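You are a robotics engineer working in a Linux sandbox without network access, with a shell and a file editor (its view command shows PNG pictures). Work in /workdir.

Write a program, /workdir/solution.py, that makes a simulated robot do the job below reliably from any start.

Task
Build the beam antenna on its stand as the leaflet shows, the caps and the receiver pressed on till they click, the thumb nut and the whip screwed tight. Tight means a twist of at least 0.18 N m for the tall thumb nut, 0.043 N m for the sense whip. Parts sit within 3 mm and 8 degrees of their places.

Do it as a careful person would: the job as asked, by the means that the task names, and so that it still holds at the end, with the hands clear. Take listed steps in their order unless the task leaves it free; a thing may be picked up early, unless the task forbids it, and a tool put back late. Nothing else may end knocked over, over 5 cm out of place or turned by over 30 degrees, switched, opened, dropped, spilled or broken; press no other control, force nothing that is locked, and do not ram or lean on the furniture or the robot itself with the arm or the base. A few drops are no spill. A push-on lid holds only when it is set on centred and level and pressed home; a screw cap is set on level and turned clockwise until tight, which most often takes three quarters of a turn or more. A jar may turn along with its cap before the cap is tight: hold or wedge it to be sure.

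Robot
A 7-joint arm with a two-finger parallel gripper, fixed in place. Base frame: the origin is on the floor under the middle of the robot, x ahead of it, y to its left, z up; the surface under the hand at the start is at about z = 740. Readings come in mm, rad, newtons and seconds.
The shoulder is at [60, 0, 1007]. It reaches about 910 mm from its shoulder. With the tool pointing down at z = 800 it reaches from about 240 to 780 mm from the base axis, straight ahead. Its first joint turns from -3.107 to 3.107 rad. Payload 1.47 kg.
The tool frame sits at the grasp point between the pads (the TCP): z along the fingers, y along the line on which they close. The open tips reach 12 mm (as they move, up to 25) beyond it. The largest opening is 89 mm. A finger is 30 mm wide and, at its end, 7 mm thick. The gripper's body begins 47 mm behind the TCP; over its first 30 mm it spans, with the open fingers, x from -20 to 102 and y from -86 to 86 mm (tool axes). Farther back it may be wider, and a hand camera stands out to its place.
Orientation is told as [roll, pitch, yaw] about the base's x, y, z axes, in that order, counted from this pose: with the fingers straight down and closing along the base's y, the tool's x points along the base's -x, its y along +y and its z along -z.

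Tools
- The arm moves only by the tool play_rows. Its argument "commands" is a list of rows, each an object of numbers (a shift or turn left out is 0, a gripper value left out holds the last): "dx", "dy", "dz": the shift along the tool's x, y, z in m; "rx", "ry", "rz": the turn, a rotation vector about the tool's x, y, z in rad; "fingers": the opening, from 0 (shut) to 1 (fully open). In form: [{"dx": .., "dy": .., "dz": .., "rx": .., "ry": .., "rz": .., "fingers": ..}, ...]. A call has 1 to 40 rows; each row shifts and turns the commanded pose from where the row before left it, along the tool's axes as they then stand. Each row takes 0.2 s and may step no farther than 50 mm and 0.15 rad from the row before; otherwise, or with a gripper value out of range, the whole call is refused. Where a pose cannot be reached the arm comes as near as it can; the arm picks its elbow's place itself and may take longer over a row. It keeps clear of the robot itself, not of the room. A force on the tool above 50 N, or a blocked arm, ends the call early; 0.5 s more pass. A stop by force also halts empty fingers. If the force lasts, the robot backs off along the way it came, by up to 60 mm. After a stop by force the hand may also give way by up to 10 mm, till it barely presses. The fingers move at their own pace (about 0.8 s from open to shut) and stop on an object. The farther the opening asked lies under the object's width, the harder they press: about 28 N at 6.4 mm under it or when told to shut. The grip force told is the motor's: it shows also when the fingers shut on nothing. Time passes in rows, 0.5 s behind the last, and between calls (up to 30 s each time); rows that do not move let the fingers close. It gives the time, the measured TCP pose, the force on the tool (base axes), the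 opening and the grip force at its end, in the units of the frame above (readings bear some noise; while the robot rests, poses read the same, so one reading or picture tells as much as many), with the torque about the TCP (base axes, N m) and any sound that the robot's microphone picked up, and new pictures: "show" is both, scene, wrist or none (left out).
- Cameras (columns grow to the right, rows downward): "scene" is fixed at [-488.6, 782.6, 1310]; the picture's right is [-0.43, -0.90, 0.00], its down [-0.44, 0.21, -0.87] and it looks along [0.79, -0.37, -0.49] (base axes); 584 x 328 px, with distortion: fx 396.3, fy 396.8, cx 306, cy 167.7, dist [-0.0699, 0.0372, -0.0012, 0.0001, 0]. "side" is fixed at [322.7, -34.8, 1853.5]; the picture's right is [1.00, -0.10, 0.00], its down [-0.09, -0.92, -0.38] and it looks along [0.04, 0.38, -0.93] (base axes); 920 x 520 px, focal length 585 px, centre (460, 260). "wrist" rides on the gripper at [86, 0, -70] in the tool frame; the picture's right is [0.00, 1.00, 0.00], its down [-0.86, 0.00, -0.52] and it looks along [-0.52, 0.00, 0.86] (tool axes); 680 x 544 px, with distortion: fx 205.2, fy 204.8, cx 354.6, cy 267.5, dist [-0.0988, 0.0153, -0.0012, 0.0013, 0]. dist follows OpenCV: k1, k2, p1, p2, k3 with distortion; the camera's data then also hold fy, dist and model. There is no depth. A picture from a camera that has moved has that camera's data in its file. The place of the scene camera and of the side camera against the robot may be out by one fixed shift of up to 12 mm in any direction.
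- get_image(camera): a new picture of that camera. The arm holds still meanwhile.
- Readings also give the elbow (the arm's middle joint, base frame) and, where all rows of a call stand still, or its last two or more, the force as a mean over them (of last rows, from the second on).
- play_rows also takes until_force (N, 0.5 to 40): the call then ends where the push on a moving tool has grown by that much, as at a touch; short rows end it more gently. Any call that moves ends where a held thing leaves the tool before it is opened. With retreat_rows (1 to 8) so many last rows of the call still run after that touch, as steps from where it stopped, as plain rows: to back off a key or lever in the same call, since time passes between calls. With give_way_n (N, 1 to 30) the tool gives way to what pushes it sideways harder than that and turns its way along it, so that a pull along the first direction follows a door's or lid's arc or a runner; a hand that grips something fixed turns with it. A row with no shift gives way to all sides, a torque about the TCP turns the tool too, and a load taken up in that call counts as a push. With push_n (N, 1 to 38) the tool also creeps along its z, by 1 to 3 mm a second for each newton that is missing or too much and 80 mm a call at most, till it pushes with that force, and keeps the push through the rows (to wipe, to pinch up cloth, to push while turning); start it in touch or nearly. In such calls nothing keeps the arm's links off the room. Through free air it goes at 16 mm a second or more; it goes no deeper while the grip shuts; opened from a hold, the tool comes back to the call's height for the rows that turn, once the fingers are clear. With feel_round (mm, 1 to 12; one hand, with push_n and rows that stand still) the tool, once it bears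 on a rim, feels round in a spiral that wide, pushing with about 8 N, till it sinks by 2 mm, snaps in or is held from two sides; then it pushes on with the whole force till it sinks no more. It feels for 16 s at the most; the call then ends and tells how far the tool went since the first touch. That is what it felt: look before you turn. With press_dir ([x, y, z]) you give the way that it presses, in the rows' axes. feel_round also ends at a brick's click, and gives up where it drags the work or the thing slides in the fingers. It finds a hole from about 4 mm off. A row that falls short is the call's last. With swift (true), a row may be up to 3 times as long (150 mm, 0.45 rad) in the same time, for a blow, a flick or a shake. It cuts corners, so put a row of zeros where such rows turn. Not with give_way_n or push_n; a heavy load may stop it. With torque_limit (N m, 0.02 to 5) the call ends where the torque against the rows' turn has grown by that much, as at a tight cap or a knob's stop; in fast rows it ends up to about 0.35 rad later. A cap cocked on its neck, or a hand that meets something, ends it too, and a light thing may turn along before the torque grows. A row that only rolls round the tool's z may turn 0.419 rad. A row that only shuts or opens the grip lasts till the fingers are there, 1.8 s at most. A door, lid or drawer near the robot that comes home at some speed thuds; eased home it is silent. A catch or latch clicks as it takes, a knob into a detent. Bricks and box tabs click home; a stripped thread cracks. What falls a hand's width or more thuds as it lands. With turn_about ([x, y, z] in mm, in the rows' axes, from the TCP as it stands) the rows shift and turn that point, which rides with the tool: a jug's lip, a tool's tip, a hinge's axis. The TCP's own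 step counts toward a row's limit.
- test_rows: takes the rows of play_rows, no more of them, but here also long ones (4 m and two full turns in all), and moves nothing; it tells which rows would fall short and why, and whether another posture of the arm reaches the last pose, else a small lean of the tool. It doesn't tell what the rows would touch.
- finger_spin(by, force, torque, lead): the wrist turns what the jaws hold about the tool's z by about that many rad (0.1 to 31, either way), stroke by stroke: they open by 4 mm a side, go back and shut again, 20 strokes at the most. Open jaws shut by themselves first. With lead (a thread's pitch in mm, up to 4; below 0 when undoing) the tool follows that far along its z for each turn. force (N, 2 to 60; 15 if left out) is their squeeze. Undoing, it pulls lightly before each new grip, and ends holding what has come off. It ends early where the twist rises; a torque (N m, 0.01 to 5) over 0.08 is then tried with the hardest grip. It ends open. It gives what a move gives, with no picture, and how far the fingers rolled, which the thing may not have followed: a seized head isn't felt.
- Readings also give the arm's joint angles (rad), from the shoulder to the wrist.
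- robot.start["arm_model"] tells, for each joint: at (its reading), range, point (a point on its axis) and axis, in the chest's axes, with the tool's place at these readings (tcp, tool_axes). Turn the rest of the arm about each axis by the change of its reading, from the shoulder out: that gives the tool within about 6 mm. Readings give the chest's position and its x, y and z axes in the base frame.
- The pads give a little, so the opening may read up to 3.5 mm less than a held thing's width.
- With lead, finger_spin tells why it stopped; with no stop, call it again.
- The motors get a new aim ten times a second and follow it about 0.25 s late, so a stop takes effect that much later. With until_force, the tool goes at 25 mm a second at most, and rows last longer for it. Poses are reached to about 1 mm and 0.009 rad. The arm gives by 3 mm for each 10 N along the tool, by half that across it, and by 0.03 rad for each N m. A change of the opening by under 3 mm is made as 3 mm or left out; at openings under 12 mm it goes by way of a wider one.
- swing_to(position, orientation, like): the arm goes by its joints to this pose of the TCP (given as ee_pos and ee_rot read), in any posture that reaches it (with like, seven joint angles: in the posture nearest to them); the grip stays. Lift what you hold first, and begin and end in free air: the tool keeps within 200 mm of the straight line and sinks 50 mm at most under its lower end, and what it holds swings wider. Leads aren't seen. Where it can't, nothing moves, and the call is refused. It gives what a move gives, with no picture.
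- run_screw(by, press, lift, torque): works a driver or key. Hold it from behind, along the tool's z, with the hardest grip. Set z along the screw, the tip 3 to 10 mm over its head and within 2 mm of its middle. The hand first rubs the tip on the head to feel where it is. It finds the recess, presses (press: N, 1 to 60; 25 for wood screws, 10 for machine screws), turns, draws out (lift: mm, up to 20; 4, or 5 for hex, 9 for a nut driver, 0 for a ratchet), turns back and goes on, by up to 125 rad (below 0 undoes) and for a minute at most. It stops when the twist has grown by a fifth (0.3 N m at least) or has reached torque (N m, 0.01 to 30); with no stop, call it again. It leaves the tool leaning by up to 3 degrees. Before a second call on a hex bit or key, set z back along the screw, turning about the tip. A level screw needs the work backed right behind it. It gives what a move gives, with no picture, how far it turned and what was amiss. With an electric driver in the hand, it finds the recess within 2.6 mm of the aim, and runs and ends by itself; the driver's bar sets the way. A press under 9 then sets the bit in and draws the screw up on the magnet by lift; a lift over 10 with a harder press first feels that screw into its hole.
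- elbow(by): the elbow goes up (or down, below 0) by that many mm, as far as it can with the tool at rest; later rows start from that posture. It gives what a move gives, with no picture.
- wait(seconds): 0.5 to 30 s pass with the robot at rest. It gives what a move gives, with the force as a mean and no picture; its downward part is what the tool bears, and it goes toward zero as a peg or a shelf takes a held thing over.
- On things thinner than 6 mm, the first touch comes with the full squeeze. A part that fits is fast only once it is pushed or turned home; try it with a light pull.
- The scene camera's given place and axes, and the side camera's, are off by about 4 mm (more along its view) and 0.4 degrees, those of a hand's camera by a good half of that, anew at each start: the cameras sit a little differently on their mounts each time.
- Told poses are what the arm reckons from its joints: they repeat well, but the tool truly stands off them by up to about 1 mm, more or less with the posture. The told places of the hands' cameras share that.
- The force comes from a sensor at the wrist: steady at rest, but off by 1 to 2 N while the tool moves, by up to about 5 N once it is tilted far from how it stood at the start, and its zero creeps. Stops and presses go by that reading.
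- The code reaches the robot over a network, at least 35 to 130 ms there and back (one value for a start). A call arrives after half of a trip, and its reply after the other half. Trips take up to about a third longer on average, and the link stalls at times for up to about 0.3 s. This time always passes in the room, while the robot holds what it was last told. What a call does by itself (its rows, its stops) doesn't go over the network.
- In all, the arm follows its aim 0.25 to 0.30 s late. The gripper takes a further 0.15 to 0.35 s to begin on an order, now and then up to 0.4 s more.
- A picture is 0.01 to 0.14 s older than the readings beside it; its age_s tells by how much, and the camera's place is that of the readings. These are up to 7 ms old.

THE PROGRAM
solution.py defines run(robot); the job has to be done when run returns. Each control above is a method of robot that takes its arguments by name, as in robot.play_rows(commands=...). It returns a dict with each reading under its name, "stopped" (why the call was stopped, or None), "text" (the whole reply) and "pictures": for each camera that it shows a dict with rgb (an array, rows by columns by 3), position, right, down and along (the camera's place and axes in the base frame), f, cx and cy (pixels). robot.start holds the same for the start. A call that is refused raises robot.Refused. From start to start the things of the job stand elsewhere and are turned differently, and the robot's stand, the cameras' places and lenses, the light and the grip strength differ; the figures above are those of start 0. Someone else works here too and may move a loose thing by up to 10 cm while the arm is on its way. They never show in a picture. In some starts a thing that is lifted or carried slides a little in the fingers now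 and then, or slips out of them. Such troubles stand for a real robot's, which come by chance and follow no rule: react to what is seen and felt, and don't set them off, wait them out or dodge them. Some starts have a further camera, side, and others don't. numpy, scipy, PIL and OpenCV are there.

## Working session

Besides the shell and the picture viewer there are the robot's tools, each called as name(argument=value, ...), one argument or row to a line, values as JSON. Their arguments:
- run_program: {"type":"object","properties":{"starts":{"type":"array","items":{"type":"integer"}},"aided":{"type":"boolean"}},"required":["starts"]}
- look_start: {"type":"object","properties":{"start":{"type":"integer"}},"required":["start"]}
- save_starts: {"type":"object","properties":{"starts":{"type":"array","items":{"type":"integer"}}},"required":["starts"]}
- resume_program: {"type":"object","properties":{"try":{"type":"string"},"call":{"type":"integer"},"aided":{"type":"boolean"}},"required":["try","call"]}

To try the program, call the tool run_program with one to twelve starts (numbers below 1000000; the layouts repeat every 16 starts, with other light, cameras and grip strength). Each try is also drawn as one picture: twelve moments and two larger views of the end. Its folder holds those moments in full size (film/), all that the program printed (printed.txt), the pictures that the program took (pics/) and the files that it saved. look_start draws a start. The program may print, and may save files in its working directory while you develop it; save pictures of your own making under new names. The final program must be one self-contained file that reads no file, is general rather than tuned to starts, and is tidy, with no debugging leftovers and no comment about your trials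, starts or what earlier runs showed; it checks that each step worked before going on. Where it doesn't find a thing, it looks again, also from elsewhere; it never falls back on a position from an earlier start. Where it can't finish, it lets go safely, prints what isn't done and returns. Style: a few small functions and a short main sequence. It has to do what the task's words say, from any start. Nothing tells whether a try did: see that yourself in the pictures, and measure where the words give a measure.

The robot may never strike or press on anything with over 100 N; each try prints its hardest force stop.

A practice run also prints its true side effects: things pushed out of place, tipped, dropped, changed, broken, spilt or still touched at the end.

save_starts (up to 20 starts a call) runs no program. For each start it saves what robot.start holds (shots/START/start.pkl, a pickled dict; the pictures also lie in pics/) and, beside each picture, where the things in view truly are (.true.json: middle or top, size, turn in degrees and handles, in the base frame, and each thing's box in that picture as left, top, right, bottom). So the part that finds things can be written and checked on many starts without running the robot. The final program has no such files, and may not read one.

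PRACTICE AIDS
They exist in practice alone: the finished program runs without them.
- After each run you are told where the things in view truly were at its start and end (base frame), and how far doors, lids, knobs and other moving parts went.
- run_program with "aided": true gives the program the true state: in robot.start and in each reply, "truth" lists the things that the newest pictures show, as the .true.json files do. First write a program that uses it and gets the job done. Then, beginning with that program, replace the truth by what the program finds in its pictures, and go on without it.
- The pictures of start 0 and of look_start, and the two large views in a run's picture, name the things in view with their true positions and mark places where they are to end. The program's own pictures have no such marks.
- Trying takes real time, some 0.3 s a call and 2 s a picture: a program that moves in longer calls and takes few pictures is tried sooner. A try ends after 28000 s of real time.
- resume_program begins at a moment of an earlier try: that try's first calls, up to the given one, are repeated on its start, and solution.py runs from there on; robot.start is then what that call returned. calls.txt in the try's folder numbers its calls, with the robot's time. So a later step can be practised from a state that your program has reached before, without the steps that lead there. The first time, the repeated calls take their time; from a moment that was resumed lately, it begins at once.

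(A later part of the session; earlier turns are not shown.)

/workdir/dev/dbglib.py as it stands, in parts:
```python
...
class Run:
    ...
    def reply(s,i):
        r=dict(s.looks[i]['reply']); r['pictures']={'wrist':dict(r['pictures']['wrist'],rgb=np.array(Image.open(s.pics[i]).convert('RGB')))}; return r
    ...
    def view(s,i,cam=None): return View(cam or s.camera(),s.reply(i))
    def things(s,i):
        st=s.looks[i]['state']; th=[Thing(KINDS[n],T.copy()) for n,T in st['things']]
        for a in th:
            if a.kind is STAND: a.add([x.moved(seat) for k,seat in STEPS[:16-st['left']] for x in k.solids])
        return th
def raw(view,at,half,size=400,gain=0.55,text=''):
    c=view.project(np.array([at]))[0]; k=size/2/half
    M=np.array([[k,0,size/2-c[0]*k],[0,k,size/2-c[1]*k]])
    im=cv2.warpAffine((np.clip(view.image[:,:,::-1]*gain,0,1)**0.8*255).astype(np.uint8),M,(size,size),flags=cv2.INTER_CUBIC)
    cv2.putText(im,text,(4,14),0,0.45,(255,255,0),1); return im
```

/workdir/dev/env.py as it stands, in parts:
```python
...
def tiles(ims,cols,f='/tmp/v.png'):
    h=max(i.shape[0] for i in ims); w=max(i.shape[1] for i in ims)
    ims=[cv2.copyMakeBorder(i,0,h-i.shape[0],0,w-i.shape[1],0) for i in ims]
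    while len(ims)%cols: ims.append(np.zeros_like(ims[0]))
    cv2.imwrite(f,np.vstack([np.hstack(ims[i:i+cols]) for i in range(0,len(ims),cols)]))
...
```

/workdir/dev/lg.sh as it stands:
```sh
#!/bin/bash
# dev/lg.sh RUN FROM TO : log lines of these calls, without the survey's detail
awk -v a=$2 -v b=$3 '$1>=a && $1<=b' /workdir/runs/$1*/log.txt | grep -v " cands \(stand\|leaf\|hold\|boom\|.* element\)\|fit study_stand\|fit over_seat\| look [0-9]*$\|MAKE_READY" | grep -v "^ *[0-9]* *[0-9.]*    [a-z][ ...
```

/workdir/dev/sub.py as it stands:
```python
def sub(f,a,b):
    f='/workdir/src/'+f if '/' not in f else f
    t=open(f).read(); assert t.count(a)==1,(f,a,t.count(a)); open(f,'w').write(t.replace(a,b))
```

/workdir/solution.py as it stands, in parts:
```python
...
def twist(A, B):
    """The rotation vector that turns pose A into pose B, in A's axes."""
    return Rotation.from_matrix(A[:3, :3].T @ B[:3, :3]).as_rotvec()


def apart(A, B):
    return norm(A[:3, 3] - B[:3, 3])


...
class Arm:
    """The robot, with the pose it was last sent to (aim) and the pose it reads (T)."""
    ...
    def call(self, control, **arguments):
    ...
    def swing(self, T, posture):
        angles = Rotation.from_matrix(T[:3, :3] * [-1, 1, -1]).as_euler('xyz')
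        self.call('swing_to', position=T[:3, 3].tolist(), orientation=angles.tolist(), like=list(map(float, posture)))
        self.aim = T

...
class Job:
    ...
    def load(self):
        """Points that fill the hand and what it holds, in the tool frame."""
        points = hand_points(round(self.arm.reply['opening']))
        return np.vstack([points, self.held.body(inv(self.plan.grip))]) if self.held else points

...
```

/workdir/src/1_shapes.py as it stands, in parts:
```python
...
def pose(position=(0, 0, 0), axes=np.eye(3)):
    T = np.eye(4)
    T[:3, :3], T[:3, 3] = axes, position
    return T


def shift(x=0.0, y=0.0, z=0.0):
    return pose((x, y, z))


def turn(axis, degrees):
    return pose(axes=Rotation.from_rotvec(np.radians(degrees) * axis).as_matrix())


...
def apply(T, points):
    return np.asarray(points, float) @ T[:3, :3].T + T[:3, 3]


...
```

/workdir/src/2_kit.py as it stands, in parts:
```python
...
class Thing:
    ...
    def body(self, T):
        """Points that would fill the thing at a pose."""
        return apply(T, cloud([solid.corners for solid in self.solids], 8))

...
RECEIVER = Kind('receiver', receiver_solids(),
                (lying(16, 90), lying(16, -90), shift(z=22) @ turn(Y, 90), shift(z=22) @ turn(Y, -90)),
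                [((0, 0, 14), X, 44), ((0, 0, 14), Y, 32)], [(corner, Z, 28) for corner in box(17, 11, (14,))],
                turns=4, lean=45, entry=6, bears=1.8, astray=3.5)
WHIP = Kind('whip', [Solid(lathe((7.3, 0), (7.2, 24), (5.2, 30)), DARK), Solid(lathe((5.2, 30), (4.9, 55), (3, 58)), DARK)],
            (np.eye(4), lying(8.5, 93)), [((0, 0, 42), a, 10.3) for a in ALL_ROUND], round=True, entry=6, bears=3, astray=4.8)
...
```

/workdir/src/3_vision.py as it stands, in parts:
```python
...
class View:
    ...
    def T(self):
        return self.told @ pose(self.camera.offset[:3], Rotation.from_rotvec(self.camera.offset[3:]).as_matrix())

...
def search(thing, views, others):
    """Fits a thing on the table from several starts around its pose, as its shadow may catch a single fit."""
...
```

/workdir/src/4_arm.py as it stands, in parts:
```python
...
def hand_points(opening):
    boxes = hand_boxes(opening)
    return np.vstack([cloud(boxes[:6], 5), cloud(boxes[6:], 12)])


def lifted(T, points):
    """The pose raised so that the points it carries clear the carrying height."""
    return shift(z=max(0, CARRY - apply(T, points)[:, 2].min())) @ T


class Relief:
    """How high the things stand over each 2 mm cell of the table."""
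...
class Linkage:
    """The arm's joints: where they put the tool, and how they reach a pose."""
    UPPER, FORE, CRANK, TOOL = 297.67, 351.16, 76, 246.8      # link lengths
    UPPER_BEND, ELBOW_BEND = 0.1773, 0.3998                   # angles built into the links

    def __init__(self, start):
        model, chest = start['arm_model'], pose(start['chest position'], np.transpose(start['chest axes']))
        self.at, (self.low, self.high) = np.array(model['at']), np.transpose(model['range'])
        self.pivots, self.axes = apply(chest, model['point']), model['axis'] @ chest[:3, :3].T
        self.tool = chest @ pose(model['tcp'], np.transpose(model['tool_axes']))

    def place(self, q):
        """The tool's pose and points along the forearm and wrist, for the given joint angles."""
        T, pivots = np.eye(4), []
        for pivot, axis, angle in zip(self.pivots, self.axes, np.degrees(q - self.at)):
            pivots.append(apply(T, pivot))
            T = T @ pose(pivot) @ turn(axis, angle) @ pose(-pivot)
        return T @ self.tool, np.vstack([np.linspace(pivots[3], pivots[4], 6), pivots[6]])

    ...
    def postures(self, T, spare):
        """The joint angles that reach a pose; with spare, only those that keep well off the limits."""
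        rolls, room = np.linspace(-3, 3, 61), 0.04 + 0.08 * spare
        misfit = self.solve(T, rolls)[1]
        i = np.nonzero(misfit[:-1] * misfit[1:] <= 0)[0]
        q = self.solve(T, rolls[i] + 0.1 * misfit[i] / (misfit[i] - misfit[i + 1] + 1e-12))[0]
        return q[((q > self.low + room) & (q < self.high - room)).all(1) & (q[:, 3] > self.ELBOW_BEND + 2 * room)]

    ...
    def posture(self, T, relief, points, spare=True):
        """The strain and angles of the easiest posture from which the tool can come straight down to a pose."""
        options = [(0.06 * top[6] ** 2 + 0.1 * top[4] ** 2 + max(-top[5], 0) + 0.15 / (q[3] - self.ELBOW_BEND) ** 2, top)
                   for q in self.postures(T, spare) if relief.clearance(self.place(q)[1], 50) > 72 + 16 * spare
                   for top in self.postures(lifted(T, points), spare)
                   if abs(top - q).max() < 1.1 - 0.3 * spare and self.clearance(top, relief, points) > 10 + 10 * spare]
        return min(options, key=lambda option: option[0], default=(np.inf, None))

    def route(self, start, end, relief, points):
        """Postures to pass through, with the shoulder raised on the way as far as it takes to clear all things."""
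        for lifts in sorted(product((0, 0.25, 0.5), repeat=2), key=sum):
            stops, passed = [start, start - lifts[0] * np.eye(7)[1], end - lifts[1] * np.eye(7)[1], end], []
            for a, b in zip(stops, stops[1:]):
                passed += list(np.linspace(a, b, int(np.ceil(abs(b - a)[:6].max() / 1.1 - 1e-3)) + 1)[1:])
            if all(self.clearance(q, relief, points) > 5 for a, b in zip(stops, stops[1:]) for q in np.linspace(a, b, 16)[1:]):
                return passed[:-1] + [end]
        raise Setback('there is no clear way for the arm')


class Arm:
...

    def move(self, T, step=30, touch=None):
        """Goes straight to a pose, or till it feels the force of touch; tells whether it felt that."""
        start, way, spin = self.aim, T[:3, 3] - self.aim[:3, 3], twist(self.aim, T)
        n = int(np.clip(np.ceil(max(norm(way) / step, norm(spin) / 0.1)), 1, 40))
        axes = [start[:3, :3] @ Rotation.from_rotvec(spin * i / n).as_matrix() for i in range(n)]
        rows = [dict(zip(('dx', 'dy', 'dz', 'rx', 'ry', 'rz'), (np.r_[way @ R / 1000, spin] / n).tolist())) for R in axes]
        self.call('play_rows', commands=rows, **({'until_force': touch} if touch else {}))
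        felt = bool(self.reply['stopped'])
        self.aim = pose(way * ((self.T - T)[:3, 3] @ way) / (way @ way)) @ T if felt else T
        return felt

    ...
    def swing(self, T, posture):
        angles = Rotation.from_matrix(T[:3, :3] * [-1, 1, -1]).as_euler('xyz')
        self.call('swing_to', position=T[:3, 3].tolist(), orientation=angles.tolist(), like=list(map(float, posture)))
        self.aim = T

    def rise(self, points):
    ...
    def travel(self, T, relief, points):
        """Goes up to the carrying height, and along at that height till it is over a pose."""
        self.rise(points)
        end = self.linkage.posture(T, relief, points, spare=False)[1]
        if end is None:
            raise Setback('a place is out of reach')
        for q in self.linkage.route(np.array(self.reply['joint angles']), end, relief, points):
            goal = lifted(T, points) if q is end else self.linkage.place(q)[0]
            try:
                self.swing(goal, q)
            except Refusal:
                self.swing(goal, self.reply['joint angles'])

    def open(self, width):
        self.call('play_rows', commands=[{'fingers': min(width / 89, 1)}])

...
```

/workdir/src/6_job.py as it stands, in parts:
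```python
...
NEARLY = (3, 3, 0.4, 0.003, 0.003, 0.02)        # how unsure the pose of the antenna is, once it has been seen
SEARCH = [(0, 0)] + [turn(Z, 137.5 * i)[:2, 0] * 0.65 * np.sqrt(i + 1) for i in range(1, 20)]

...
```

```bash
cd /workdir; cat > dev/t_ins.py <<'P'
# per insertion: offset of the successful try from the first, in the antenna's axes, and truth errors of the in-hand fit
import sys,glob,re,numpy as np
np.set_printoptions(precision=1,suppress=True)
num=r'(-?\d+\.?\d*)'
rows={}
for d in sorted(x for a in sys.argv[1:] for x in glob.glob(f'/workdir/runs/{a}*')):
    L=open(d+'/log.txt').read().split('\n')
    for i,l in enumerate(L):
        m=re.search(r'fit insert stand \S+ \[(\S+) (\S+) (\S+)\] y(\S+)',l)
        if not m: continue
        c=L[i-1]; name=c.split()[4]; a=np.radians(float(m[4])); R=np.array([[np.cos(a),np.sin(a)],[-np.sin(a),np.cos(a)]])
        e=re.search(r'TRUTH err \[\s*(\S+)\s+(\S+)\s+([^\s\]]+)',c); j=i+1; P=[]
        while L[j].split()[2]=='.':
            if ' F4 ' in L[j]: P.append([float(x) for x in re.search(r'\[(\S+) (\S+) (\S+)\] y',L[j]).groups()])
            j+=1
        if not P or 'SETBACK' in L[j]: continue
        P=np.array(P); o=R@(P[-1]-P[0])[:2]
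        rows.setdefault(name,[]).append(f"{d.split('start')[-1]}:{len(P)}({o[0]:.1f},{o[1]:.1f})" if len(P)>1 else '.')
for k,v in rows.items(): print(k,' '.join(v))
P
python3 dev/t_ins.py 033 034; dev/lg.sh 034_start0 268 290 150 | cut -c1-150
```

```text
boom . . . . . . . 15:2(0.3,-0.1) . . . . . 9:4(-0.9,-0.5)
thumb . . . . . . . . . . . . .
blue . . . . 10:4(-0.3,-0.1) . 14:6(0.6,-0.1) . . . 6:5(0.6,-0.2) 9:2(0.0,0.0)
red . . 3:7(-0.3,-0.6) . . . . . . . . .
orange . . . . 10:3(-0.1,-0.4) . . . . . . 9:2(0.1,-0.1)
yellow . . . 0:10(-0.3,-0.7) 10:2(0.3,0.2) . 14:2(-0.1,-0.2) . 4:2(0.2,-0.2) 5:3(-0.6,-0.2) 6:4(-1.1,-0.3) 9:2(-0.1,-0.2)
green . . 3:2(-0.2,0.1) 0:10(0.0,-0.3) 10:3(-0.6,-1.1) . 14:3(0.3,-0.1) 15:2(0.2,0.0) 4:3(-0.0,-0.1) 5:3(-0.1,-0.2) 6:2(0.1,0.2) 9:9(-0.5,-0.1)
purple . 2:5(-0.8,-1.1) . . 10:4(0.2,-0.4) . 14:3(-0.4,0.1) 15:4(-1.0,-0.2) 4:4(-0.8,-0.7) 5:4(-0.4,-0.4) . .
cap . . . . . . . . . . . . . . . . . . . . . . . . . . . . . . . . . . . . . . . . . . . . . . . . . . . . . . . . . . . . . . . . . . . . . . . .
receiver . . . . 12:4(-0.6,-0.3) . . . . 6:5(-0.2,-0.5) .
whip . . . . . . . . . .
268 . play_ n5 [618.6 133.5 903.8] y-44.7 t0.2 F [-0.1 -0.6 -0.2] o 22.1 27.3
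269 . swing [479.2 403.2 903.7] y44.4 t0.2 F [ 0.1 -0.5 -0.5] o 22.1 28.1 [ 0.76  0.43  0.01  1.66 -0.01  1.06 -0.01]
270 . play_ n2 [479.4 403.7 869.1] y45.0 t0.2 F [ 0.1 -0.1  0.6] o 22.1 27.8
271 . play_ n1 look [478.7 402.8 868.2] y45.0 t0.2 F [ 0.2 -0.5 -0.2] o 22.1 27.7
271 fit carry yellow element 0.63 [478.5 402.9 839.9] y135.1 t0.6 moved [-0.19  0.3  -0.06] turned 0.6 TRUTH err [-0.5   0.   -1.05] yaw 135.0 tilt 0
271 fit insert stand 0.53 [447.2 433.6 739.7] y-45.3 t0.3 moved [-0.18  0.2   0.13] turned 0.3 
272 . play_ n1 [479.2 402.8 859.0] y44.5 t0.4 F [-0.3 -0.7 -0.1] o 22.1 28.4
273 . play_ n13 F4 [478.7 402.6 845.7] y44.5 t0.4 F [-0.2 -0.7  0.2] o 22.1 28.0 stopped in row 9: the force on the tool changed by as much as was ask
274 . play_ n7 F4 [478.6 402.4 845.4] y44.5 t0.4 F [-0.4 -1.   0.4] o 22.1 27.9 stopped in row 3: the force on the tool changed by as much as was aske
275 . play_ n1 [479.3 401.6 858.7] y44.5 t0.4 F [ 0.1 -0.4  0. ] o 22.1 28.0
276 . play_ n1 [478.8 402.8 858.5] y44.5 t0.4 F [ 0.  -0.5 -0.3] o 22.1 28.1
277 . play_ n13 F4 [478.6 402.8 845.2] y44.5 t0.3 F [-0.7 -0.8  0.1] o 22.1 28.0 stopped in row 9: the force on the tool changed by as much as was ask
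278 . play_ n7 F4 [478.5 402.8 845.2] y44.5 t0.4 F [-0.6 -0.8  0.3] o 22.1 28.4 stopped in row 3: the force on the tool changed by as much as was aske
279 . play_ n1 [478.3 402.7 857.9] y44.5 t0.4 F [-0.1 -0.7 -0.1] o 22.1 27.7
280 . play_ n1 [479.1 401.2 858.4] y44.5 t0.4 F [ 0.1 -0.3 -0.4] o 22.1 28.2
281 . play_ n13 F4 [478.8 401.8 844.9] y44.5 t0.4 F [-0.4 -0.6  0.1] o 22.1 27.7 stopped in row 9: the force on the tool changed by as much as was ask
282 . play_ n7 F4 [478.9 401.8 845.0] y44.5 t0.4 F [-0.4 -0.4  0.2] o 22.1 28.2 stopped in row 3: the force on the tool changed by as much as was aske
283 . play_ n1 [479.1 400.7 857.8] y44.5 t0.4 F [-0.1 -0.4 -0.1] o 22.1 27.8
284 . play_ n1 [480.6 403.3 858.3] y44.5 t0.4 F [-0.1 -0.5 -0.3] o 22.1 28.5
285 . play_ n13 F4 [480.5 403.3 854.3] y44.5 t0.4 F [-0.2 -0.6  0.3] o 22.1 27.7 stopped in row 5: the force on the tool changed by as much as was ask
286 . play_ n11 F4 [480.4 403.2 854.2] y44.5 t0.4 F [-0.3 -0.7  0.4] o 22.1 28.1 stopped in row 3: the force on the tool changed by as much as was ask
287 . play_ n1 [480.4 403.5 858.3] y44.5 t0.4 F [ 0.1 -0.4 -0.3] o 22.1 28.1
288 . play_ n1 [477.5 402.4 858.1] y44.5 t0.4 F [ 0.  -0.6 -0.1] o 22.1 28.1
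289 . play_ n13 F4 [478.2 402.4 844.4] y44.5 t0.4 F [-0.2 -0.9  0. ] o 22.1 27.5 stopped in row 9: the force on the tool changed by as much as was ask
290 . play_ n6 F4 [478.0 402.3 833.3] y44.5 t0.4 F [-0.1 -0.6  0.5] o 22.1 27.6
290 RELEASE
```

```bash
cd /workdir; dev/lg.sh 034_start13 112 125 200 | grep -v "cands\|search" ; grep -n "^ *12[3-5]\b" runs/034_start13/calls.txt | cut -c1-330; dev/lg.sh 034_start10 810 815 200| grep -v "cands\|search"; grep -n "^ *81[3-5]\b" runs/034_start10/calls.txt | cut -c1-330
```

```text
112 . play_ n1 o58 [287.5 479.5 770.5] y59.8 t7.3 F [-0.5 -0.4 -0.3] o 58.0 0.0
113 . play_ n2 [287.0 478.1 815.1] y59.9 t7.5 F [-0.8 -0.5 -0.5] o 58.0 0.2
113 RESTAGE whip[516.1 250.6 748.6] y-0.8 t93.0
113 GRASP whip[516.1 250.6 748.6] y-0.8 t93.0
114 . play_ n3 [287.8 478.9 897.7] y59.9 t7.6 F [-1.  -0.5 -0.6] o 58.0 0.0
115 . play_ n1 o24 [287.5 479.0 898.0] y59.9 t7.6 F [-0.7 -0.4 -0.3] o 24.1 0.0
116 . play_ n1 [287.4 479.1 901.5] y59.9 t7.6 F [-0.6 -0.3 -0.5] o 24.1 0.2
117 . swing [515.7 207.0 904.8] y-91.3 t29.9 F [-1.2 -0.4  0. ] o 24.1 0.0 [ 0.32  0.1  -0.07  2.18  0.71  0.84  1.36]
118 . play_ n3 [515.1 207.9 816.6] y-91.0 t29.9 F [-1.1 -0.3 -0.1] o 24.1 0.1
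118 LOCATE whip[516.1 250.6 748.6] y-0.8 t93.0
119 . play_ n1 look [515.2 207.9 816.5] y-91.0 t29.8 F [-1.2 -0.2  0. ] o 24.1 0.1
120 . play_ n1 [515.2 207.9 816.6] y-91.0 t29.8 F [-1.2 -0.3  0. ] o 24.1 0.2
121 . play_ n9 F4 [515.6 208.2 771.7] y-91.5 t29.9 F [-1.1 -0.2 -0.1] o 24.1 0.1
122 . play_ n1 o0 [515.6 208.1 771.6] y-91.5 t29.8 F [-1.2 -0.1 -0.3] o 10.4 28.2
122 plan width 10.3 grip [0.0 25.1 41.6] y-90.0 t63.1 target [380.0 510.0 740.0] y-150.0 t0.0
122 CARRY
123 . play_ n5 [514.8 208.6 906.9] y-91.6 t29.8 F [-1.2 -0.4 -0.2] o 10.4 28.0
124 . swing [514.8 208.6 906.9] y-91.6 t29.8 F [-1.2 -0.4 -0.2] o 10.4 28.0 [0.25 0.1  0.01 2.19 0.7  0.83 1.38] REFUSED
125 . swing [514.8 208.6 906.9] y-91.6 t29.8 F [-1.2 -0.4 -0.2] o 10.4 28.0 [0.25 0.1  0.01 2.19 0.7  0.83 1.38] REFUSED
125 SETBACK it found no way there; nothing moved
125 LET_GO
123:123 265.6 s play_rows
124:124 266.7 s swing_to
125:125 274.6 s play_rows
810 . play_ n1 [393.6 260.2 815.3] y25.5 t59.9 F [-0.2  1.   1.2] o 45.6 0.1
811 . play_ n9 F4 [392.4 260.5 770.1] y25.5 t59.9 F [-0.2  0.9  1.2] o 45.6 0.1
812 . play_ n1 o0 [392.4 260.5 770.3] y25.5 t59.9 F [-0.1  1.   1.7] o 31.9 25.8
812 plan width 32 grip [8.3 0.0 28.2] y-0.0 t30.0 target [569.3 395.3 816.4] y-88.8 t0.1
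812 INSERT
812 CARRY
813 . play_ n5 [391.7 260.5 905.5] y25.5 t59.9 F [-0.2  1.1  0.8] o 31.9 26.1
814 . swing [391.7 260.5 905.5] y25.5 t59.9 F [-0.2  1.1  0.8] o 31.9 26.1 [ 1.11  0.07 -0.12  2.96  0.58 -0.95 -0.06] REFUSED
815 . swing [391.7 260.5 905.5] y25.5 t59.9 F [-0.2  1.1  0.8] o 31.9 26.1 [ 1.11  0.07 -0.12  2.96  0.58 -0.95 -0.06] REFUSED
815 SETBACK it found no way there; nothing moved
815 LET_GO
813:813 1653.8 s play_rows
814:814 1655.3 s swing_to
815:815 1663.3 s play_rows
```

```bash
cd /workdir; cat > /tmp/sw.py <<'P'
exec(open('/workdir/dev/dbglib.py').read())
def case(name,q0,call,target):
    R=Run(name); L=Linkage(R.d['start']); i=max(i for i,l in enumerate(R.looks) if l['call']<call); j=i+1
    th=R.things(j); st=R.looks[j]['state']; grip=st['grip']; T=target@grip
    part=[t for t in th if t.kind is (WHIP if '13' in name else RECEIVER)][0]; rel=Relief([t for t in th if t is not part])
    pts=np.vstack([hand_points(10 if '13' in name else 32),part.body(inv(grip))]); end=L.posture(T,rel,pts,False)[1]; print(name,'all',L.postures(lifted(T,pts),0))
    a=np.array(q0)
    for q in L.route(a,end,rel,pts):
        P=np.array([L.place(x)[0][:3,3] for x in np.linspace(a,q,20)]); d=P[-1]-P[0]; d/=norm(d); off=norm(np.cross(P-P[0],d),axis=1).max()
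        print(q,P[-1],'off',off.round(),'sink',(min(P[0,2],P[-1,2])-P[:,2].min()).round()); a=q
case('034_start13',[0.25,0.1,0.01,2.19,0.7,0.83,1.38],124,shift(380,510,740)@turn(Z,-150))
case('034_start10',[1.11,0.07,-0.12,2.96,0.58,-0.95,-0.06],814,shift(569.3,395.3,816.4)@turn(Z,-88.8))
L=Linkage(Run('034_start10').d['start']); print(L.low,L.high)
P
python3 /tmp/sw.py; grep -h "REFUSED" runs/0*/log.txt | cut -c1-170 | grep -v "514\.\|39[12]\." | head
```

```text
034_start13 all [[ 0.65  0.45  0.    1.88  1.29  1.17 -2.24]
 [ 0.55  0.98  0.    1.2  -1.95 -1.28  1.02]]
[ 0.65  0.45  0.    1.88  1.29  1.17 -2.24] [392.66 488.09 916.63] off 16.0 sink 3.0
034_start10 all [[0.53 0.46 0.   1.7  0.64 0.82 1.67]]
[ 0.82  0.14 -0.06  2.33  0.61 -0.07  0.8 ] [514.64 358.03 928.25] off 17.0 sink 8.0
[0.53 0.21 0.   1.7  0.64 0.82 1.67] [ 573.49  389.04 1069.42] off 20.0 sink 0.0
[0.53 0.46 0.   1.7  0.64 0.82 1.67] [569.63 386.79 909.21] off 5.0 sink 0.0
[-3.05 -2.02 -3.05 -0.05 -3.05 -1.66 -3.05] [3.05 2.06 3.05 3.16 3.05 3.11 3.05]
  52  125.1          . swing [452.9 298.7 865.0] y82.8 t24.2 F [ 0.  -0.4  0.1] o 25.1 28.5 [ 0.56  0.05  0.07  2.46 -0.44  0.24 -0.36] REFUSED
  80  196.1          . swing [452.8 297.9 863.0] y81.7 t23.9 F [ 0.2 -0.5 -0.1] o 24.5 27.1 [ 0.62  0.05  0.02  2.46 -0.43  0.24 -0.35] REFUSED
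 108  267.7          . swing [450.7 297.9 864.7] y81.9 t24.0 F [-0.4 -0.5 -0.4] o 24.5 28.1 [ 0.63  0.04  0.01  2.47 -0.43  0.24 -0.36] REFUSED
 136  339.0          . swing [420.8 144.5 906.5] y104.5 t15.0 F [ 0.   0.  -0.2] o 25.7 28.1 [ 0.49 -0.14  0.02  2.38 -0.3   0.99 -1.14] REFUSED
 843 1719.5        . swing [388.6 258.9 905.0] y24.9 t59.9 F [-0.3  0.8  0.8] o 31.9 25.8 [ 0.96  0.07  0.04  2.97  0.6  -0.96 -0.07] REFUSED
 844 1719.5        . swing [388.6 258.9 905.0] y24.9 t59.9 F [-0.3  0.8  0.8] o 31.9 25.8 [ 0.96  0.07  0.04  2.97  0.6  -0.96 -0.07] REFUSED
 871 1787.1        . swing [388.6 259.0 906.1] y25.0 t59.7 F [-0.1  1.   0.5] o 31.9 26.0 [ 0.98  0.06  0.04  2.97  0.62 -0.95 -0.08] REFUSED
 872 1787.1        . swing [388.6 259.0 906.1] y25.0 t59.7 F [-0.1  1.   0.5] o 31.9 26.0 [ 0.98  0.06  0.04  2.97  0.62 -0.95 -0.08] REFUSED
 899 1856.6        . swing [389.5 259.5 906.2] y24.5 t59.8 F [0.2 0.9 0.5] o 31.9 25.5 [ 0.96  0.06  0.05  2.96  0.62 -0.95 -0.08] REFUSED
 900 1856.6        . swing [389.5 259.5 906.2] y24.5 t59.8 F [0.2 0.9 0.5] o 31.9 25.5 [ 0.96  0.06  0.05  2.96  0.62 -0.95 -0.08] REFUSED
```

```bash
cd /workdir; python3 - <<'P'
import glob,re,numpy as np
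np.set_printoptions(precision=2,suppress=True,linewidth=150)
rows=[]
for f in sorted(glob.glob('runs/03[34]*/log.txt')):
    prev=None
    for l in open(f):
        if '. swing' in l and 'REFUSED' not in l:
            q=np.array([float(x) for x in re.findall(r'\[([^\]]*)\]',l)[2].split()]); o=float(l.split(' o ')[1].split()[1])
            if prev is not None: rows.append((abs(q-prev),prev,q,f.split('/')[1],l.split()[0],o))
            prev=q
print(len(rows))
for r in sorted(rows,key=lambda r:-r[0][6])[:14]: print(r[1],r[2],r[3],r[4],'held' if r[5]>8 else '')
print('q6<0.1'); 
for r in [r for r in rows if min(r[1][5],r[2][5])<0.1][:12]: print(r[1],r[2],r[3],r[4],'held' if r[5]>8 else '')
P
```

```text
1332
[ 0.84  0.23  0.02  1.99 -0.01  0.92  1.48] [ 0.99 -0.75 -0.03  2.93 -0.18  0.73 -2.64] 034_start7 21 
[-0.63 -0.33 -0.05  2.58 -0.01  0.89 -2.25] [-0.28  0.07  0.15  2.15 -0.01  0.92  1.46] 034_start15 276 held
[ 0.61 -0.4  -0.01  2.64  0.    0.9  -1.93] [ 0.79  0.27 -0.04  1.9   0.01  0.98  1.54] 034_start9 161 held
[-0.22 -0.55 -0.01  2.74 -0.    0.96 -1.61] [ 0.09  0.08  0.1   2.14 -0.01  0.92  1.77] 034_start5 156 held
[-0.05  0.38 -0.02  1.79  0.62  1.03  1.29] [-0.05  0.4   0.06  1.82  0.93  1.14 -2.08] 033_start2 29 held
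[ 0.12 -0.3  -0.01  2.56  0.    0.88 -1.43] [ 0.4   0.17 -0.01  2.03  0.01  0.94  1.93] 034_start8 286 held
[ 0.81 -0.18  0.01  2.44  0.    0.9  -1.62] [ 0.93  0.44 -0.01  1.64  0.01  1.06  1.7 ] 034_start0 172 held
[ 1.97  0.67  0.01  1.4  -0.74  1.44  2.15] [ 1.96  0.44  0.05  1.76 -0.99  1.12 -1.12] 034_start7 139 held
[ 0.49 -0.33 -0.01  2.57 -0.01  0.89 -1.25] [ 0.45  0.38 -0.01  1.73  0.    1.03  1.98] 034_start10 312 held
[0.85 0.92 0.03 0.87 0.39 1.66 0.92] [ 0.6   0.43  0.05  1.91  1.27  1.15 -2.24] 034_start8 160 held
[ 1.43  0.85  0.02  1.06 -0.61  1.53 -1.06] [ 1.47  0.51  0.    1.71 -1.12  1.15  2.09] 034_start4 127 held
[ 1.51  0.41 -0.02  1.9  -1.22  0.49  1.71] [ 1.3   0.2   0.02  2.15 -1.36  0.38 -1.4 ] 034_start6 452 held
[1.21 0.59 0.01 1.42 0.36 1.52 0.71] [ 1.05  0.6  -0.01  1.61  0.89  1.66 -2.38] 033_start3 150 held
[ 0.92 -0.22  0.07  2.52 -0.58  1.25  2.39] [ 1.31  0.52 -0.03  1.55 -0.48  1.6  -0.7 ] 034_start4 34 held
q6<0.1
[ 1.63 -0.23  0.05  2.27  0.03  0.76 -0.02] [ 1.36 -0.07 -0.07  2.63  0.12 -0.11  0.1 ] 034_start10 806 
[ 1.36 -0.07 -0.07  2.63  0.12 -0.11  0.1 ] [ 1.12  0.09 -0.16  2.97  0.51 -0.97 -0.03] 034_start10 807 
[ 1.12  0.09 -0.16  2.97  0.51 -0.97 -0.03] [ 1.11  0.07 -0.12  2.96  0.58 -0.95 -0.06] 034_start10 816 held
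[ 1.11  0.07 -0.12  2.96  0.58 -0.95 -0.06] [ 0.65 -0.03 -0.4   2.72  0.44 -0.33 -0.08] 034_start10 822 
[ 0.65 -0.03 -0.4   2.72  0.44 -0.33 -0.08] [-0.46 -0.15 -0.04  2.49  0.19  0.32 -0.02] 034_start10 823 
[ 1.15 -0.28  0.04  2.25  0.01  0.96 -0.01] [ 1.11 -0.09 -0.03  2.61  0.26 -0.01 -0.  ] 034_start10 835 
[ 1.11 -0.09 -0.03  2.61  0.26 -0.01 -0.  ] [ 0.98  0.09  0.02  2.96  0.59 -0.97 -0.06] 034_start10 836 
[ 0.98  0.09  0.02  2.96  0.59 -0.97 -0.06] [ 0.96  0.07  0.04  2.97  0.6  -0.96 -0.07] 034_start10 845 held
[ 0.96  0.07  0.04  2.97  0.6  -0.96 -0.07] [ 0.07 -0.07 -0.07  2.61  0.46 -0.11 -0.17] 034_start10 851 
[ 0.07 -0.07 -0.07  2.61  0.46 -0.11 -0.17] [-1.01 -0.23 -0.03  2.27 -0.01  0.76  0.01] 034_start10 852 
[ 1.43 -0.24 -0.03  2.27 -0.01  0.76  0.01] [ 1.29 -0.07 -0.12  2.63  0.15 -0.11  0.09] 034_start10 863 
[ 1.29 -0.07 -0.12  2.63  0.15 -0.11  0.09] [ 1.07  0.09 -0.08  2.97  0.57 -0.98 -0.04] 034_start10 864 
```

```bash
cd /workdir; cat > /tmp/exp.py <<'P'
import pickle as pk
def run(robot):
    import numpy as np
    np.set_printoptions(precision=2,suppress=True,linewidth=170)
    robot.start.update(pk.loads(bytes.fromhex(START)))
    arm=Arm(robot); L=arm.linkage; q0=np.array(robot.start['joint angles']); q1=np.array([0.65,0.45,0,1.88,1.29,1.17,-2.24]); T0=arm.T; print(q0)
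    def go(q,tag,T=None):
        try:
            arm.swing(L.place(q)[0] if T is None else T,q); print(tag,'ok',np.array(arm.reply['joint angles'])); return True
        except Setback as e: print(tag,'NO',e); return False
    def back(): go(q0,' back',T0)
    if go(q1,'direct'): back()
    for f in (0.9,0.75,0.5):
        if go(q0+(q1-q0)*f,f'part {f}'):
            if go(q1,' rest'): go(q0+(q1-q0)*0.5,' mid')
            back(); break
    if go(q1-0.2*np.eye(7)[1],'higher'): go(q1,' rest'); go(q0+(q1-q0)*0.5,' mid'); back()
    for d in (0.3,0.6):
        if go(q1+d*np.eye(7)[6],f'j7+{d}'): go(q1,' rest'); go(q0+(q1-q0)*0.5,' mid'); back()
    n=36; Ts=[L.place(q)[0] for q in np.linspace(np.array(arm.reply['joint angles']),q1,n+1)]
    rows=[dict(zip(('dx','dy','dz','rx','ry','rz'),np.r_[(inv(A)@B)[:3,3]/1000,twist(A,B)].tolist())) for A,B in zip(Ts,Ts[1:])]
    try: arm.call('play_rows',commands=rows); print('rows',np.array(arm.reply['joint angles']),apart(arm.T,Ts[-1]))
    except Setback as e: print('rows NO',e,np.array(arm.reply['joint angles']))
P
python3 - <<'P'
import pickle,glob
d=pickle.load(open('/workdir/runs/034_start13/dbg.pkl','rb'))
src='\n\n'.join(open(f).read() for f in sorted(glob.glob('/workdir/src/*.py')))
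open('/workdir/solution.py','w').write(src+f"\nSTART={pickle.dumps(d['start']).hex()!r}\n"+open('/tmp/exp.py').read())
P
```

```text
(no output)
```

resume_program(
  try="034_start13",
  call=123,
)

```text
start 13: the program ran to its end; ended at 297 s after 12 calls; force stops 0; side effects: ya whip is still touched; picture: runs/035_start13/film.png
truly, at the start (base frame, mm): antenna boom middle [272.0, 109.0, 759.0], turned -94.0 degrees; blue antenna element middle [537.0, -319.0, 747.0], turned 17.0 degrees; red antenna element middle [321.0, -356.0, 747.0], turned 11.0 degrees; orange antenna element middle [802.0, -317.0, 747.0], turned -100.0 degrees; yellow antenna element middle [481.0, -164.0, 747.0], turned -98.0 degrees; green antenna element middle [609.0, -184.0, 747.0], turned 3.0 degrees; purple antenna element middle [457.0, -288.0, 747.0], turned 3.0 degrees; tall thumb nut middle [433.0, 425.0, 751.0], turned -138.0 degrees; push cap middle [382.0, 341.0, 747.0], turned -39.0 degrees; push cap middle [503.0, 158.0, 747.0], turned -81.0 degrees; push cap middle [672.0, 381.0, 747.0], turned 173.0 degrees; push cap middle [459.0, 308.0, 747.0], turned -74.0 degrees; push cap middle [435.0, 358.0, 747.0], turned 102.0 degrees; push cap middle [325.0, 121.0, 747.0], turned 179.0 degrees; signal receiver middle [612.0, 258.0, 756.0], turned -85.0 degrees; sense whip middle [515.0, 221.0, 747.0], turned -91.0 degrees
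truly, at the end (base frame, mm): antenna boom middle [272.0, 109.0, 759.0], turned -94.0 degrees; blue antenna element middle [537.0, -319.0, 747.0], turned 17.0 degrees; red antenna element middle [321.0, -356.0, 747.0], turned 11.0 degrees; orange antenna element middle [374.0, -242.0, 747.0], turned 180.0 degrees; yellow antenna element middle [383.0, -89.0, 747.0], turned -150.0 degrees; green antenna element middle [609.0, -184.0, 747.0], turned 3.0 degrees; purple antenna element middle [457.0, -288.0, 747.0], turned 3.0 degrees; tall thumb nut middle [331.0, 416.0, 757.0], turned 150.0 degrees; push cap middle [382.0, 341.0, 747.0], turned -39.0 degrees; push cap middle [377.0, 57.0, 747.0], turned -37.0 degrees; push cap middle [413.0, 437.0, 747.0], turned -161.0 degrees; push cap middle [459.0, 308.0, 747.0], turned -74.0 degrees; push cap middle [435.0, 358.0, 747.0], turned 102.0 degrees; push cap middle [325.0, 121.0, 747.0], turned 179.0 degrees; signal receiver middle [287.0, 479.0, 756.0], turned -30.0 degrees; sense whip middle [378.0, 512.0, 903.0], turned -44.0 degrees
[0.25 0.1  0.01 2.19 0.7  0.83 1.38]
direct NO it found no way there; nothing moved
part 0.9 ok [ 0.58  0.42  0.03  1.91  1.22  1.13 -1.88]
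 rest ok [ 0.62  0.45  0.04  1.88  1.27  1.16 -2.23]
 mid ok [ 0.47  0.27 -0.02  2.03  1.    1.01 -0.43]
 back ok [ 0.37  0.1  -0.11  2.19  0.71  0.84  1.37]
higher NO it found no way there; nothing moved
j7+0.3 NO it found no way there; nothing moved
j7+0.6 ok [ 0.6   0.45  0.06  1.88  1.27  1.15 -1.63]
 rest ok [ 0.61  0.45  0.04  1.88  1.27  1.15 -2.23]
 mid ok [ 0.48  0.27 -0.03  2.03  1.    1.   -0.43]
 back ok [ 0.39  0.1  -0.13  2.19  0.71  0.84  1.37]
rows [ 0.3   0.48  0.41  1.89  1.15  1.03 -2.19] 1.7227078877940813
```

```bash
cd /workdir; python3 - <<'P'
exec(open('dev/sub.py').read())
sub('4_arm.py','''                passed += list(np.linspace(a, b, int(np.ceil(abs(b - a)[:6].max() / 1.1 - 1e-3)) + 1)[1:])
''','''                passed += list(np.linspace(a, b, int(np.ceil((abs(b - a) / self.LEG).max() - 1e-3)) + 1)[1:])
''')
sub('4_arm.py','''    UPPER_BEND, ELBOW_BEND = 0.1773, 0.3998                   # angles built into the links
''','''    UPPER_BEND, ELBOW_BEND = 0.1773, 0.3998                   # angles built into the links
    LEG = (1.1,) * 6 + (2.3,)                                 # how far each joint may turn in one swing
''')
sub('4_arm.py','''    def move(self, T, step=30, touch=None):
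        """Goes straight to a pose, or till it feels the force of touch; tells whether it felt that."""
        start, way, spin = self.aim, T[:3, 3] - self.aim[:3, 3], twist(self.aim, T)
        n = int(np.clip(np.ceil(max(norm(way) / step, norm(spin) / 0.1)), 1, 40))
        axes = [start[:3, :3] @ Rotation.from_rotvec(spin * i / n).as_matrix() for i in range(n)]
        rows = [dict(zip(('dx', 'dy', 'dz', 'rx', 'ry', 'rz'), (np.r_[way @ R / 1000, spin] / n).tolist())) for R in axes]
        self.call('play_rows', commands=rows, **({'until_force': touch} if touch else {}))
''','''    def follow(self, poses, **options):
        steps = [np.r_[(inv(A) @ B)[:3, 3] / 1000, twist(A, B)] for A, B in zip([self.aim, *poses], poses)]
        rows = [dict(zip(('dx', 'dy', 'dz', 'rx', 'ry', 'rz'), step.tolist())) for step in steps]
        self.call('play_rows', commands=rows, **options)

    def move(self, T, step=30, touch=None):
        """Goes straight to a pose, or till it feels the force of touch; tells whether it felt that."""
        way, spin = T[:3, 3] - self.aim[:3, 3], twist(self.aim, T)
        n = int(np.clip(np.ceil(max(norm(way) / step, norm(spin) / 0.1)), 1, 40))
        poses = [pose(way * i / n) @ self.aim @ pose(axes=Rotation.from_rotvec(spin * i / n).as_matrix()) for i in range(1, n + 1)]
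        self.follow(poses, **({'until_force': touch} if touch else {}))
''')
sub('4_arm.py','''        angles = Rotation.from_matrix(T[:3, :3] * [-1, 1, -1]).as_euler('xyz')
        self.call('swing_to', position=T[:3, 3].tolist(), orientation=angles.tolist(), like=list(map(float, posture)))
        self.aim = T
''','''        """Goes to a pose by the joints; where the robot finds no way by itself, it is led along by rows."""
        angles = Rotation.from_matrix(T[:3, :3] * [-1, 1, -1]).as_euler('xyz')
        try:
            self.call('swing_to', position=T[:3, 3].tolist(), orientation=angles.tolist(), like=posture.tolist())
        except Refusal:
            self.follow([self.linkage.place(q)[0] for q in np.linspace(self.reply['joint angles'], posture, 40)[1:]] + [T])
        self.aim = T
''')
sub('4_arm.py','''            goal = lifted(T, points) if q is end else self.linkage.place(q)[0]
            try:
                self.swing(goal, q)
            except Refusal:
                self.swing(goal, self.reply['joint angles'])
''','''            self.swing(lifted(T, points) if q is end else self.linkage.place(q)[0], q)
''')
sub('6_job.py',"* 0.65 * np.sqrt(i + 1) for i in range(1, 20)]","* (0.4 + 0.13 * i) for i in range(1, 20)]")
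P
for s in 6 10; do grep "receiver" runs/034_start$s/log.txt | grep -v "over_seat\|MAKE_R\|SETBACK\|LOCATE\|RESTAGE" | sed 's/^ *\([0-9]*\) *[0-9.]* */\1 /; s/ receiver//; s/moved \[[^]]*\]//' | cut -c1-150 | head -$((s==6?22:30)); echo; done
```

```text
13 cands 0.50:[172.7 659.2 759.7] y136.3 t90.0 0.50:[172.8 659.1 759.7] y-43.4 t90.0 0.28:[159.2 632.7 765.7] y100.5 t90.0
19 fit study_stand 0.54 [171.9 657.7 759.6] y136.4 t90.0  turned 0.1 
19 [171.9 657.7 759.6] y136.4 t90.0
441 MOUNT_NEXT
441 GRASP[171.9 657.7 759.6] y136.4 t90.0
447 search 0.56 [173.2 657.2 759.6] y136.0 t90.0  TRUTH err [ 0.81  0.42 -0.38] yaw -44.0
447 cands 0.59:[173.2 657.2 760.1] y-44.0 t90.0 0.56:[173.2 657.2 760.1] y136.1 t90.0
447 search 0.59 [173.2 657.3 760.1] y-43.9 t90.0  TRUTH err [0.78 0.45 0.09] yaw -44.0
447 search 0.59 [173.2 657.2 760.0] y-44.0 t90.0  TRUTH err [0.79 0.45 0.01] yaw -44.0
447 search 0.56 [173.2 657.2 760.1] y136.0 t90.0  TRUTH err [0.8  0.43 0.07] yaw -44.0
447 search 0.25 [158.9 670.8 760.1] y137.8 t90.0 
447 search 0.23 [179.7 636.2 766.0] y7.1 t90.0  TRUTH err [6.76 0.51 6.01] yaw -44.0
447 search 0.15 [149.9 640.4 766.0] y179.7 t90.0  TRUTH err [-1.91  5.48  6.02] yaw -44.0
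447 search 0.17 [150.1 640.3 766.0] y42.2 t90.0  TRUTH err [-1.66  5.26  5.97] yaw -44.0
447 search 0.24 [179.9 637.0 766.0] y-67.8 t90.0  TRUTH err [6.76 1.05 6.  ] yaw -44.0
454 fit carry 0.48 [231.0 576.2 836.2] y-44.3 t0.3  turned 0.1 TRUTH err [-0.03  0.32  0.19] yaw 136.0 tilt 0
470 INSPECT[231.5 577.4 816.6] y-44.7 t0.2
471 fit inspect 0.43 [231.1 577.2 819.6] y-44.3 t3.8  turned 3.8 TRUTH err [-0.06  0.74  0.53] yaw 135.0 tilt 5
471 SQUEEZE[231.1 577.2 819.6] y-44.3 t3.8
494 cands 0.09:[84.3 848.5 756.0] y-149.6 t90.0 0.06:[86.5 799.5 762.0] y65.2 t90.0 0.06:[99.6 823.3 756.0] y-147.4 t90.0
507 cands 0.09:[498.3 -430.9 762.0] y173.2 t90.0 0.09:[518.6 -453.4 756.0] y-138.1 t90.0 0.09:[518.4 -453.3 756.0] y42.2 t90.0
507 offset [-1.75  0.22  1.63 -0.22  0.1   0.1 ] missing ['receiver']

13 cands 0.74:[635.3 397.0 756.5] y91.1 t90.0 0.72:[635.3 397.0 756.5] y-89.1 t90.0 0.40:[633.6 388.7 762.0] y9.4 t90.0
19 fit study_stand 0.67 [633.3 396.4 756.4] y91.8 t89.9  turned 0.8 
19 [633.3 396.4 756.4] y91.8 t89.9
130 GRASP[633.3 396.4 756.4] y91.8 t89.9
135 search 0.58 [633.6 396.7 756.4] y91.3 t90.0  TRUTH err [0.58 1.07 0.41] yaw 91.0
135 cands 0.58:[633.6 396.8 756.0] y91.3 t90.0 0.54:[633.6 396.7 756.0] y-88.6 t90.0
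135 search 0.58 [633.6 396.8 756.0] y91.3 t90.0  TRUTH err [ 0.57  1.11 -0.01] yaw 91.0
135 search 0.43 [661.7 397.5 756.0] y-88.6 t90.1  TRUTH err [-1.34  1.1  -0.  ] yaw 91.0
135 search 0.54 [633.6 396.7 756.0] y-88.5 t90.0  TRUTH err [ 0.55  1.11 -0.01] yaw 91.0
135 search 0.17 [634.3 377.3 756.0] y-87.3 t90.0 
135 search 0.24 [660.9 401.3 761.9] y-146.4 t90.0  TRUTH err [-2.05  4.72  5.91] yaw 91.0
135 search 0.14 [645.6 375.1 762.0] y-46.9 t90.0  TRUTH err [-2.71 -5.88  5.96] yaw 91.0
135 search 0.26 [661.0 401.3 761.9] y23.5 t90.0  TRUTH err [-2.    4.81  5.87] yaw 91.0
135 search 0.21 [661.4 391.3 761.9] y-101.2 t90.0  TRUTH err [-1.63 -4.91  5.92] yaw 91.0
142 fit carry 0.71 [446.6 551.8 774.7] y-79.5 t89.9  turned 0.1 TRUTH err [0.58 1.28 1.7 ] yaw -55.0 tilt 90
286 cands 0.58:[447.6 551.9 762.0] y-157.0 t90.0 0.51:[423.5 538.5 761.9] y18.0 t90.0 0.26:[434.4 560.6 756.1] y-149.8 t90.0
286 [447.6 551.9 762.0] y-157.0 t90.0
586 cands 0.61:[447.1 551.9 762.0] y-151.7 t90.0 0.48:[447.1 552.6 762.0] y-165.6 t90.0 0.48:[425.2 535.4 762.0] y20.0 t90.0
586 [447.1 551.9 762.0] y-151.7 t90.0
665 MOUNT_NEXT
665 GRASP[447.1 551.9 762.0] y-151.7 t90.0
671 search 0.40 [448.5 551.9 761.9] y-142.6 t90.1  TRUTH err [ 2.48  1.54 -0.08] yaw 29.0
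671 cands 0.28:[426.7 539.4 762.0] y-169.8 t90.0 0.26:[451.7 553.8 762.0] y46.1 t90.0
671 search 0.17 [440.8 561.0 756.0] y29.6 t90.0 
671 search 0.17 [442.1 515.6 756.0] y124.8 t89.9 
671 search 0.23 [453.5 549.3 756.1] y118.6 t90.5  TRUTH err [ 7.38 -0.88 -6.02] yaw 29.0
671 search 0.24 [423.3 543.8 756.0] y-59.3 t89.8  TRUTH err [ 3.23  8.42 -5.96] yaw 29.0
671 search 0.38 [448.5 551.8 762.0] y123.6 t90.0  TRUTH err [ 2.36  1.55 -0.03] yaw 29.0
671 search 0.28 [423.8 537.9 761.9] y55.1 t89.9  TRUTH err [ 3.83  2.3  -0.05] yaw 29.0
671 search 0.36 [424.1 538.0 762.0] y-161.1 t89.9  TRUTH err [ 4.14  2.48 -0.01] yaw 29.0
```

```bash
cd /workdir; cat > /tmp/r.py <<'P'
exec(open('/workdir/dev/dbglib.py').read())
ims=[]
for name in ['034_start%d'%s for s in (6,10,4,5,9,12,14,0)]:
    R=Run(name); n=0
    for i,l in enumerate(R.looks):
        f=[x for x in l['fits'] if x[0]=='receiver']
        if f and l['by'] in ('locate',) and n<(3 if name[-2:] in('t6','10') else 2):
            v=R.view(i); T=f[0][2]; ims.append(raw(v,apply(T,(0,0,14)),60,260,text=f'{name[4:]} {i} {f[0][3]:.2f}')); n+=1
tiles(ims[:18],6)
P
python3 /tmp/r.py
```

```text
(no output)
```

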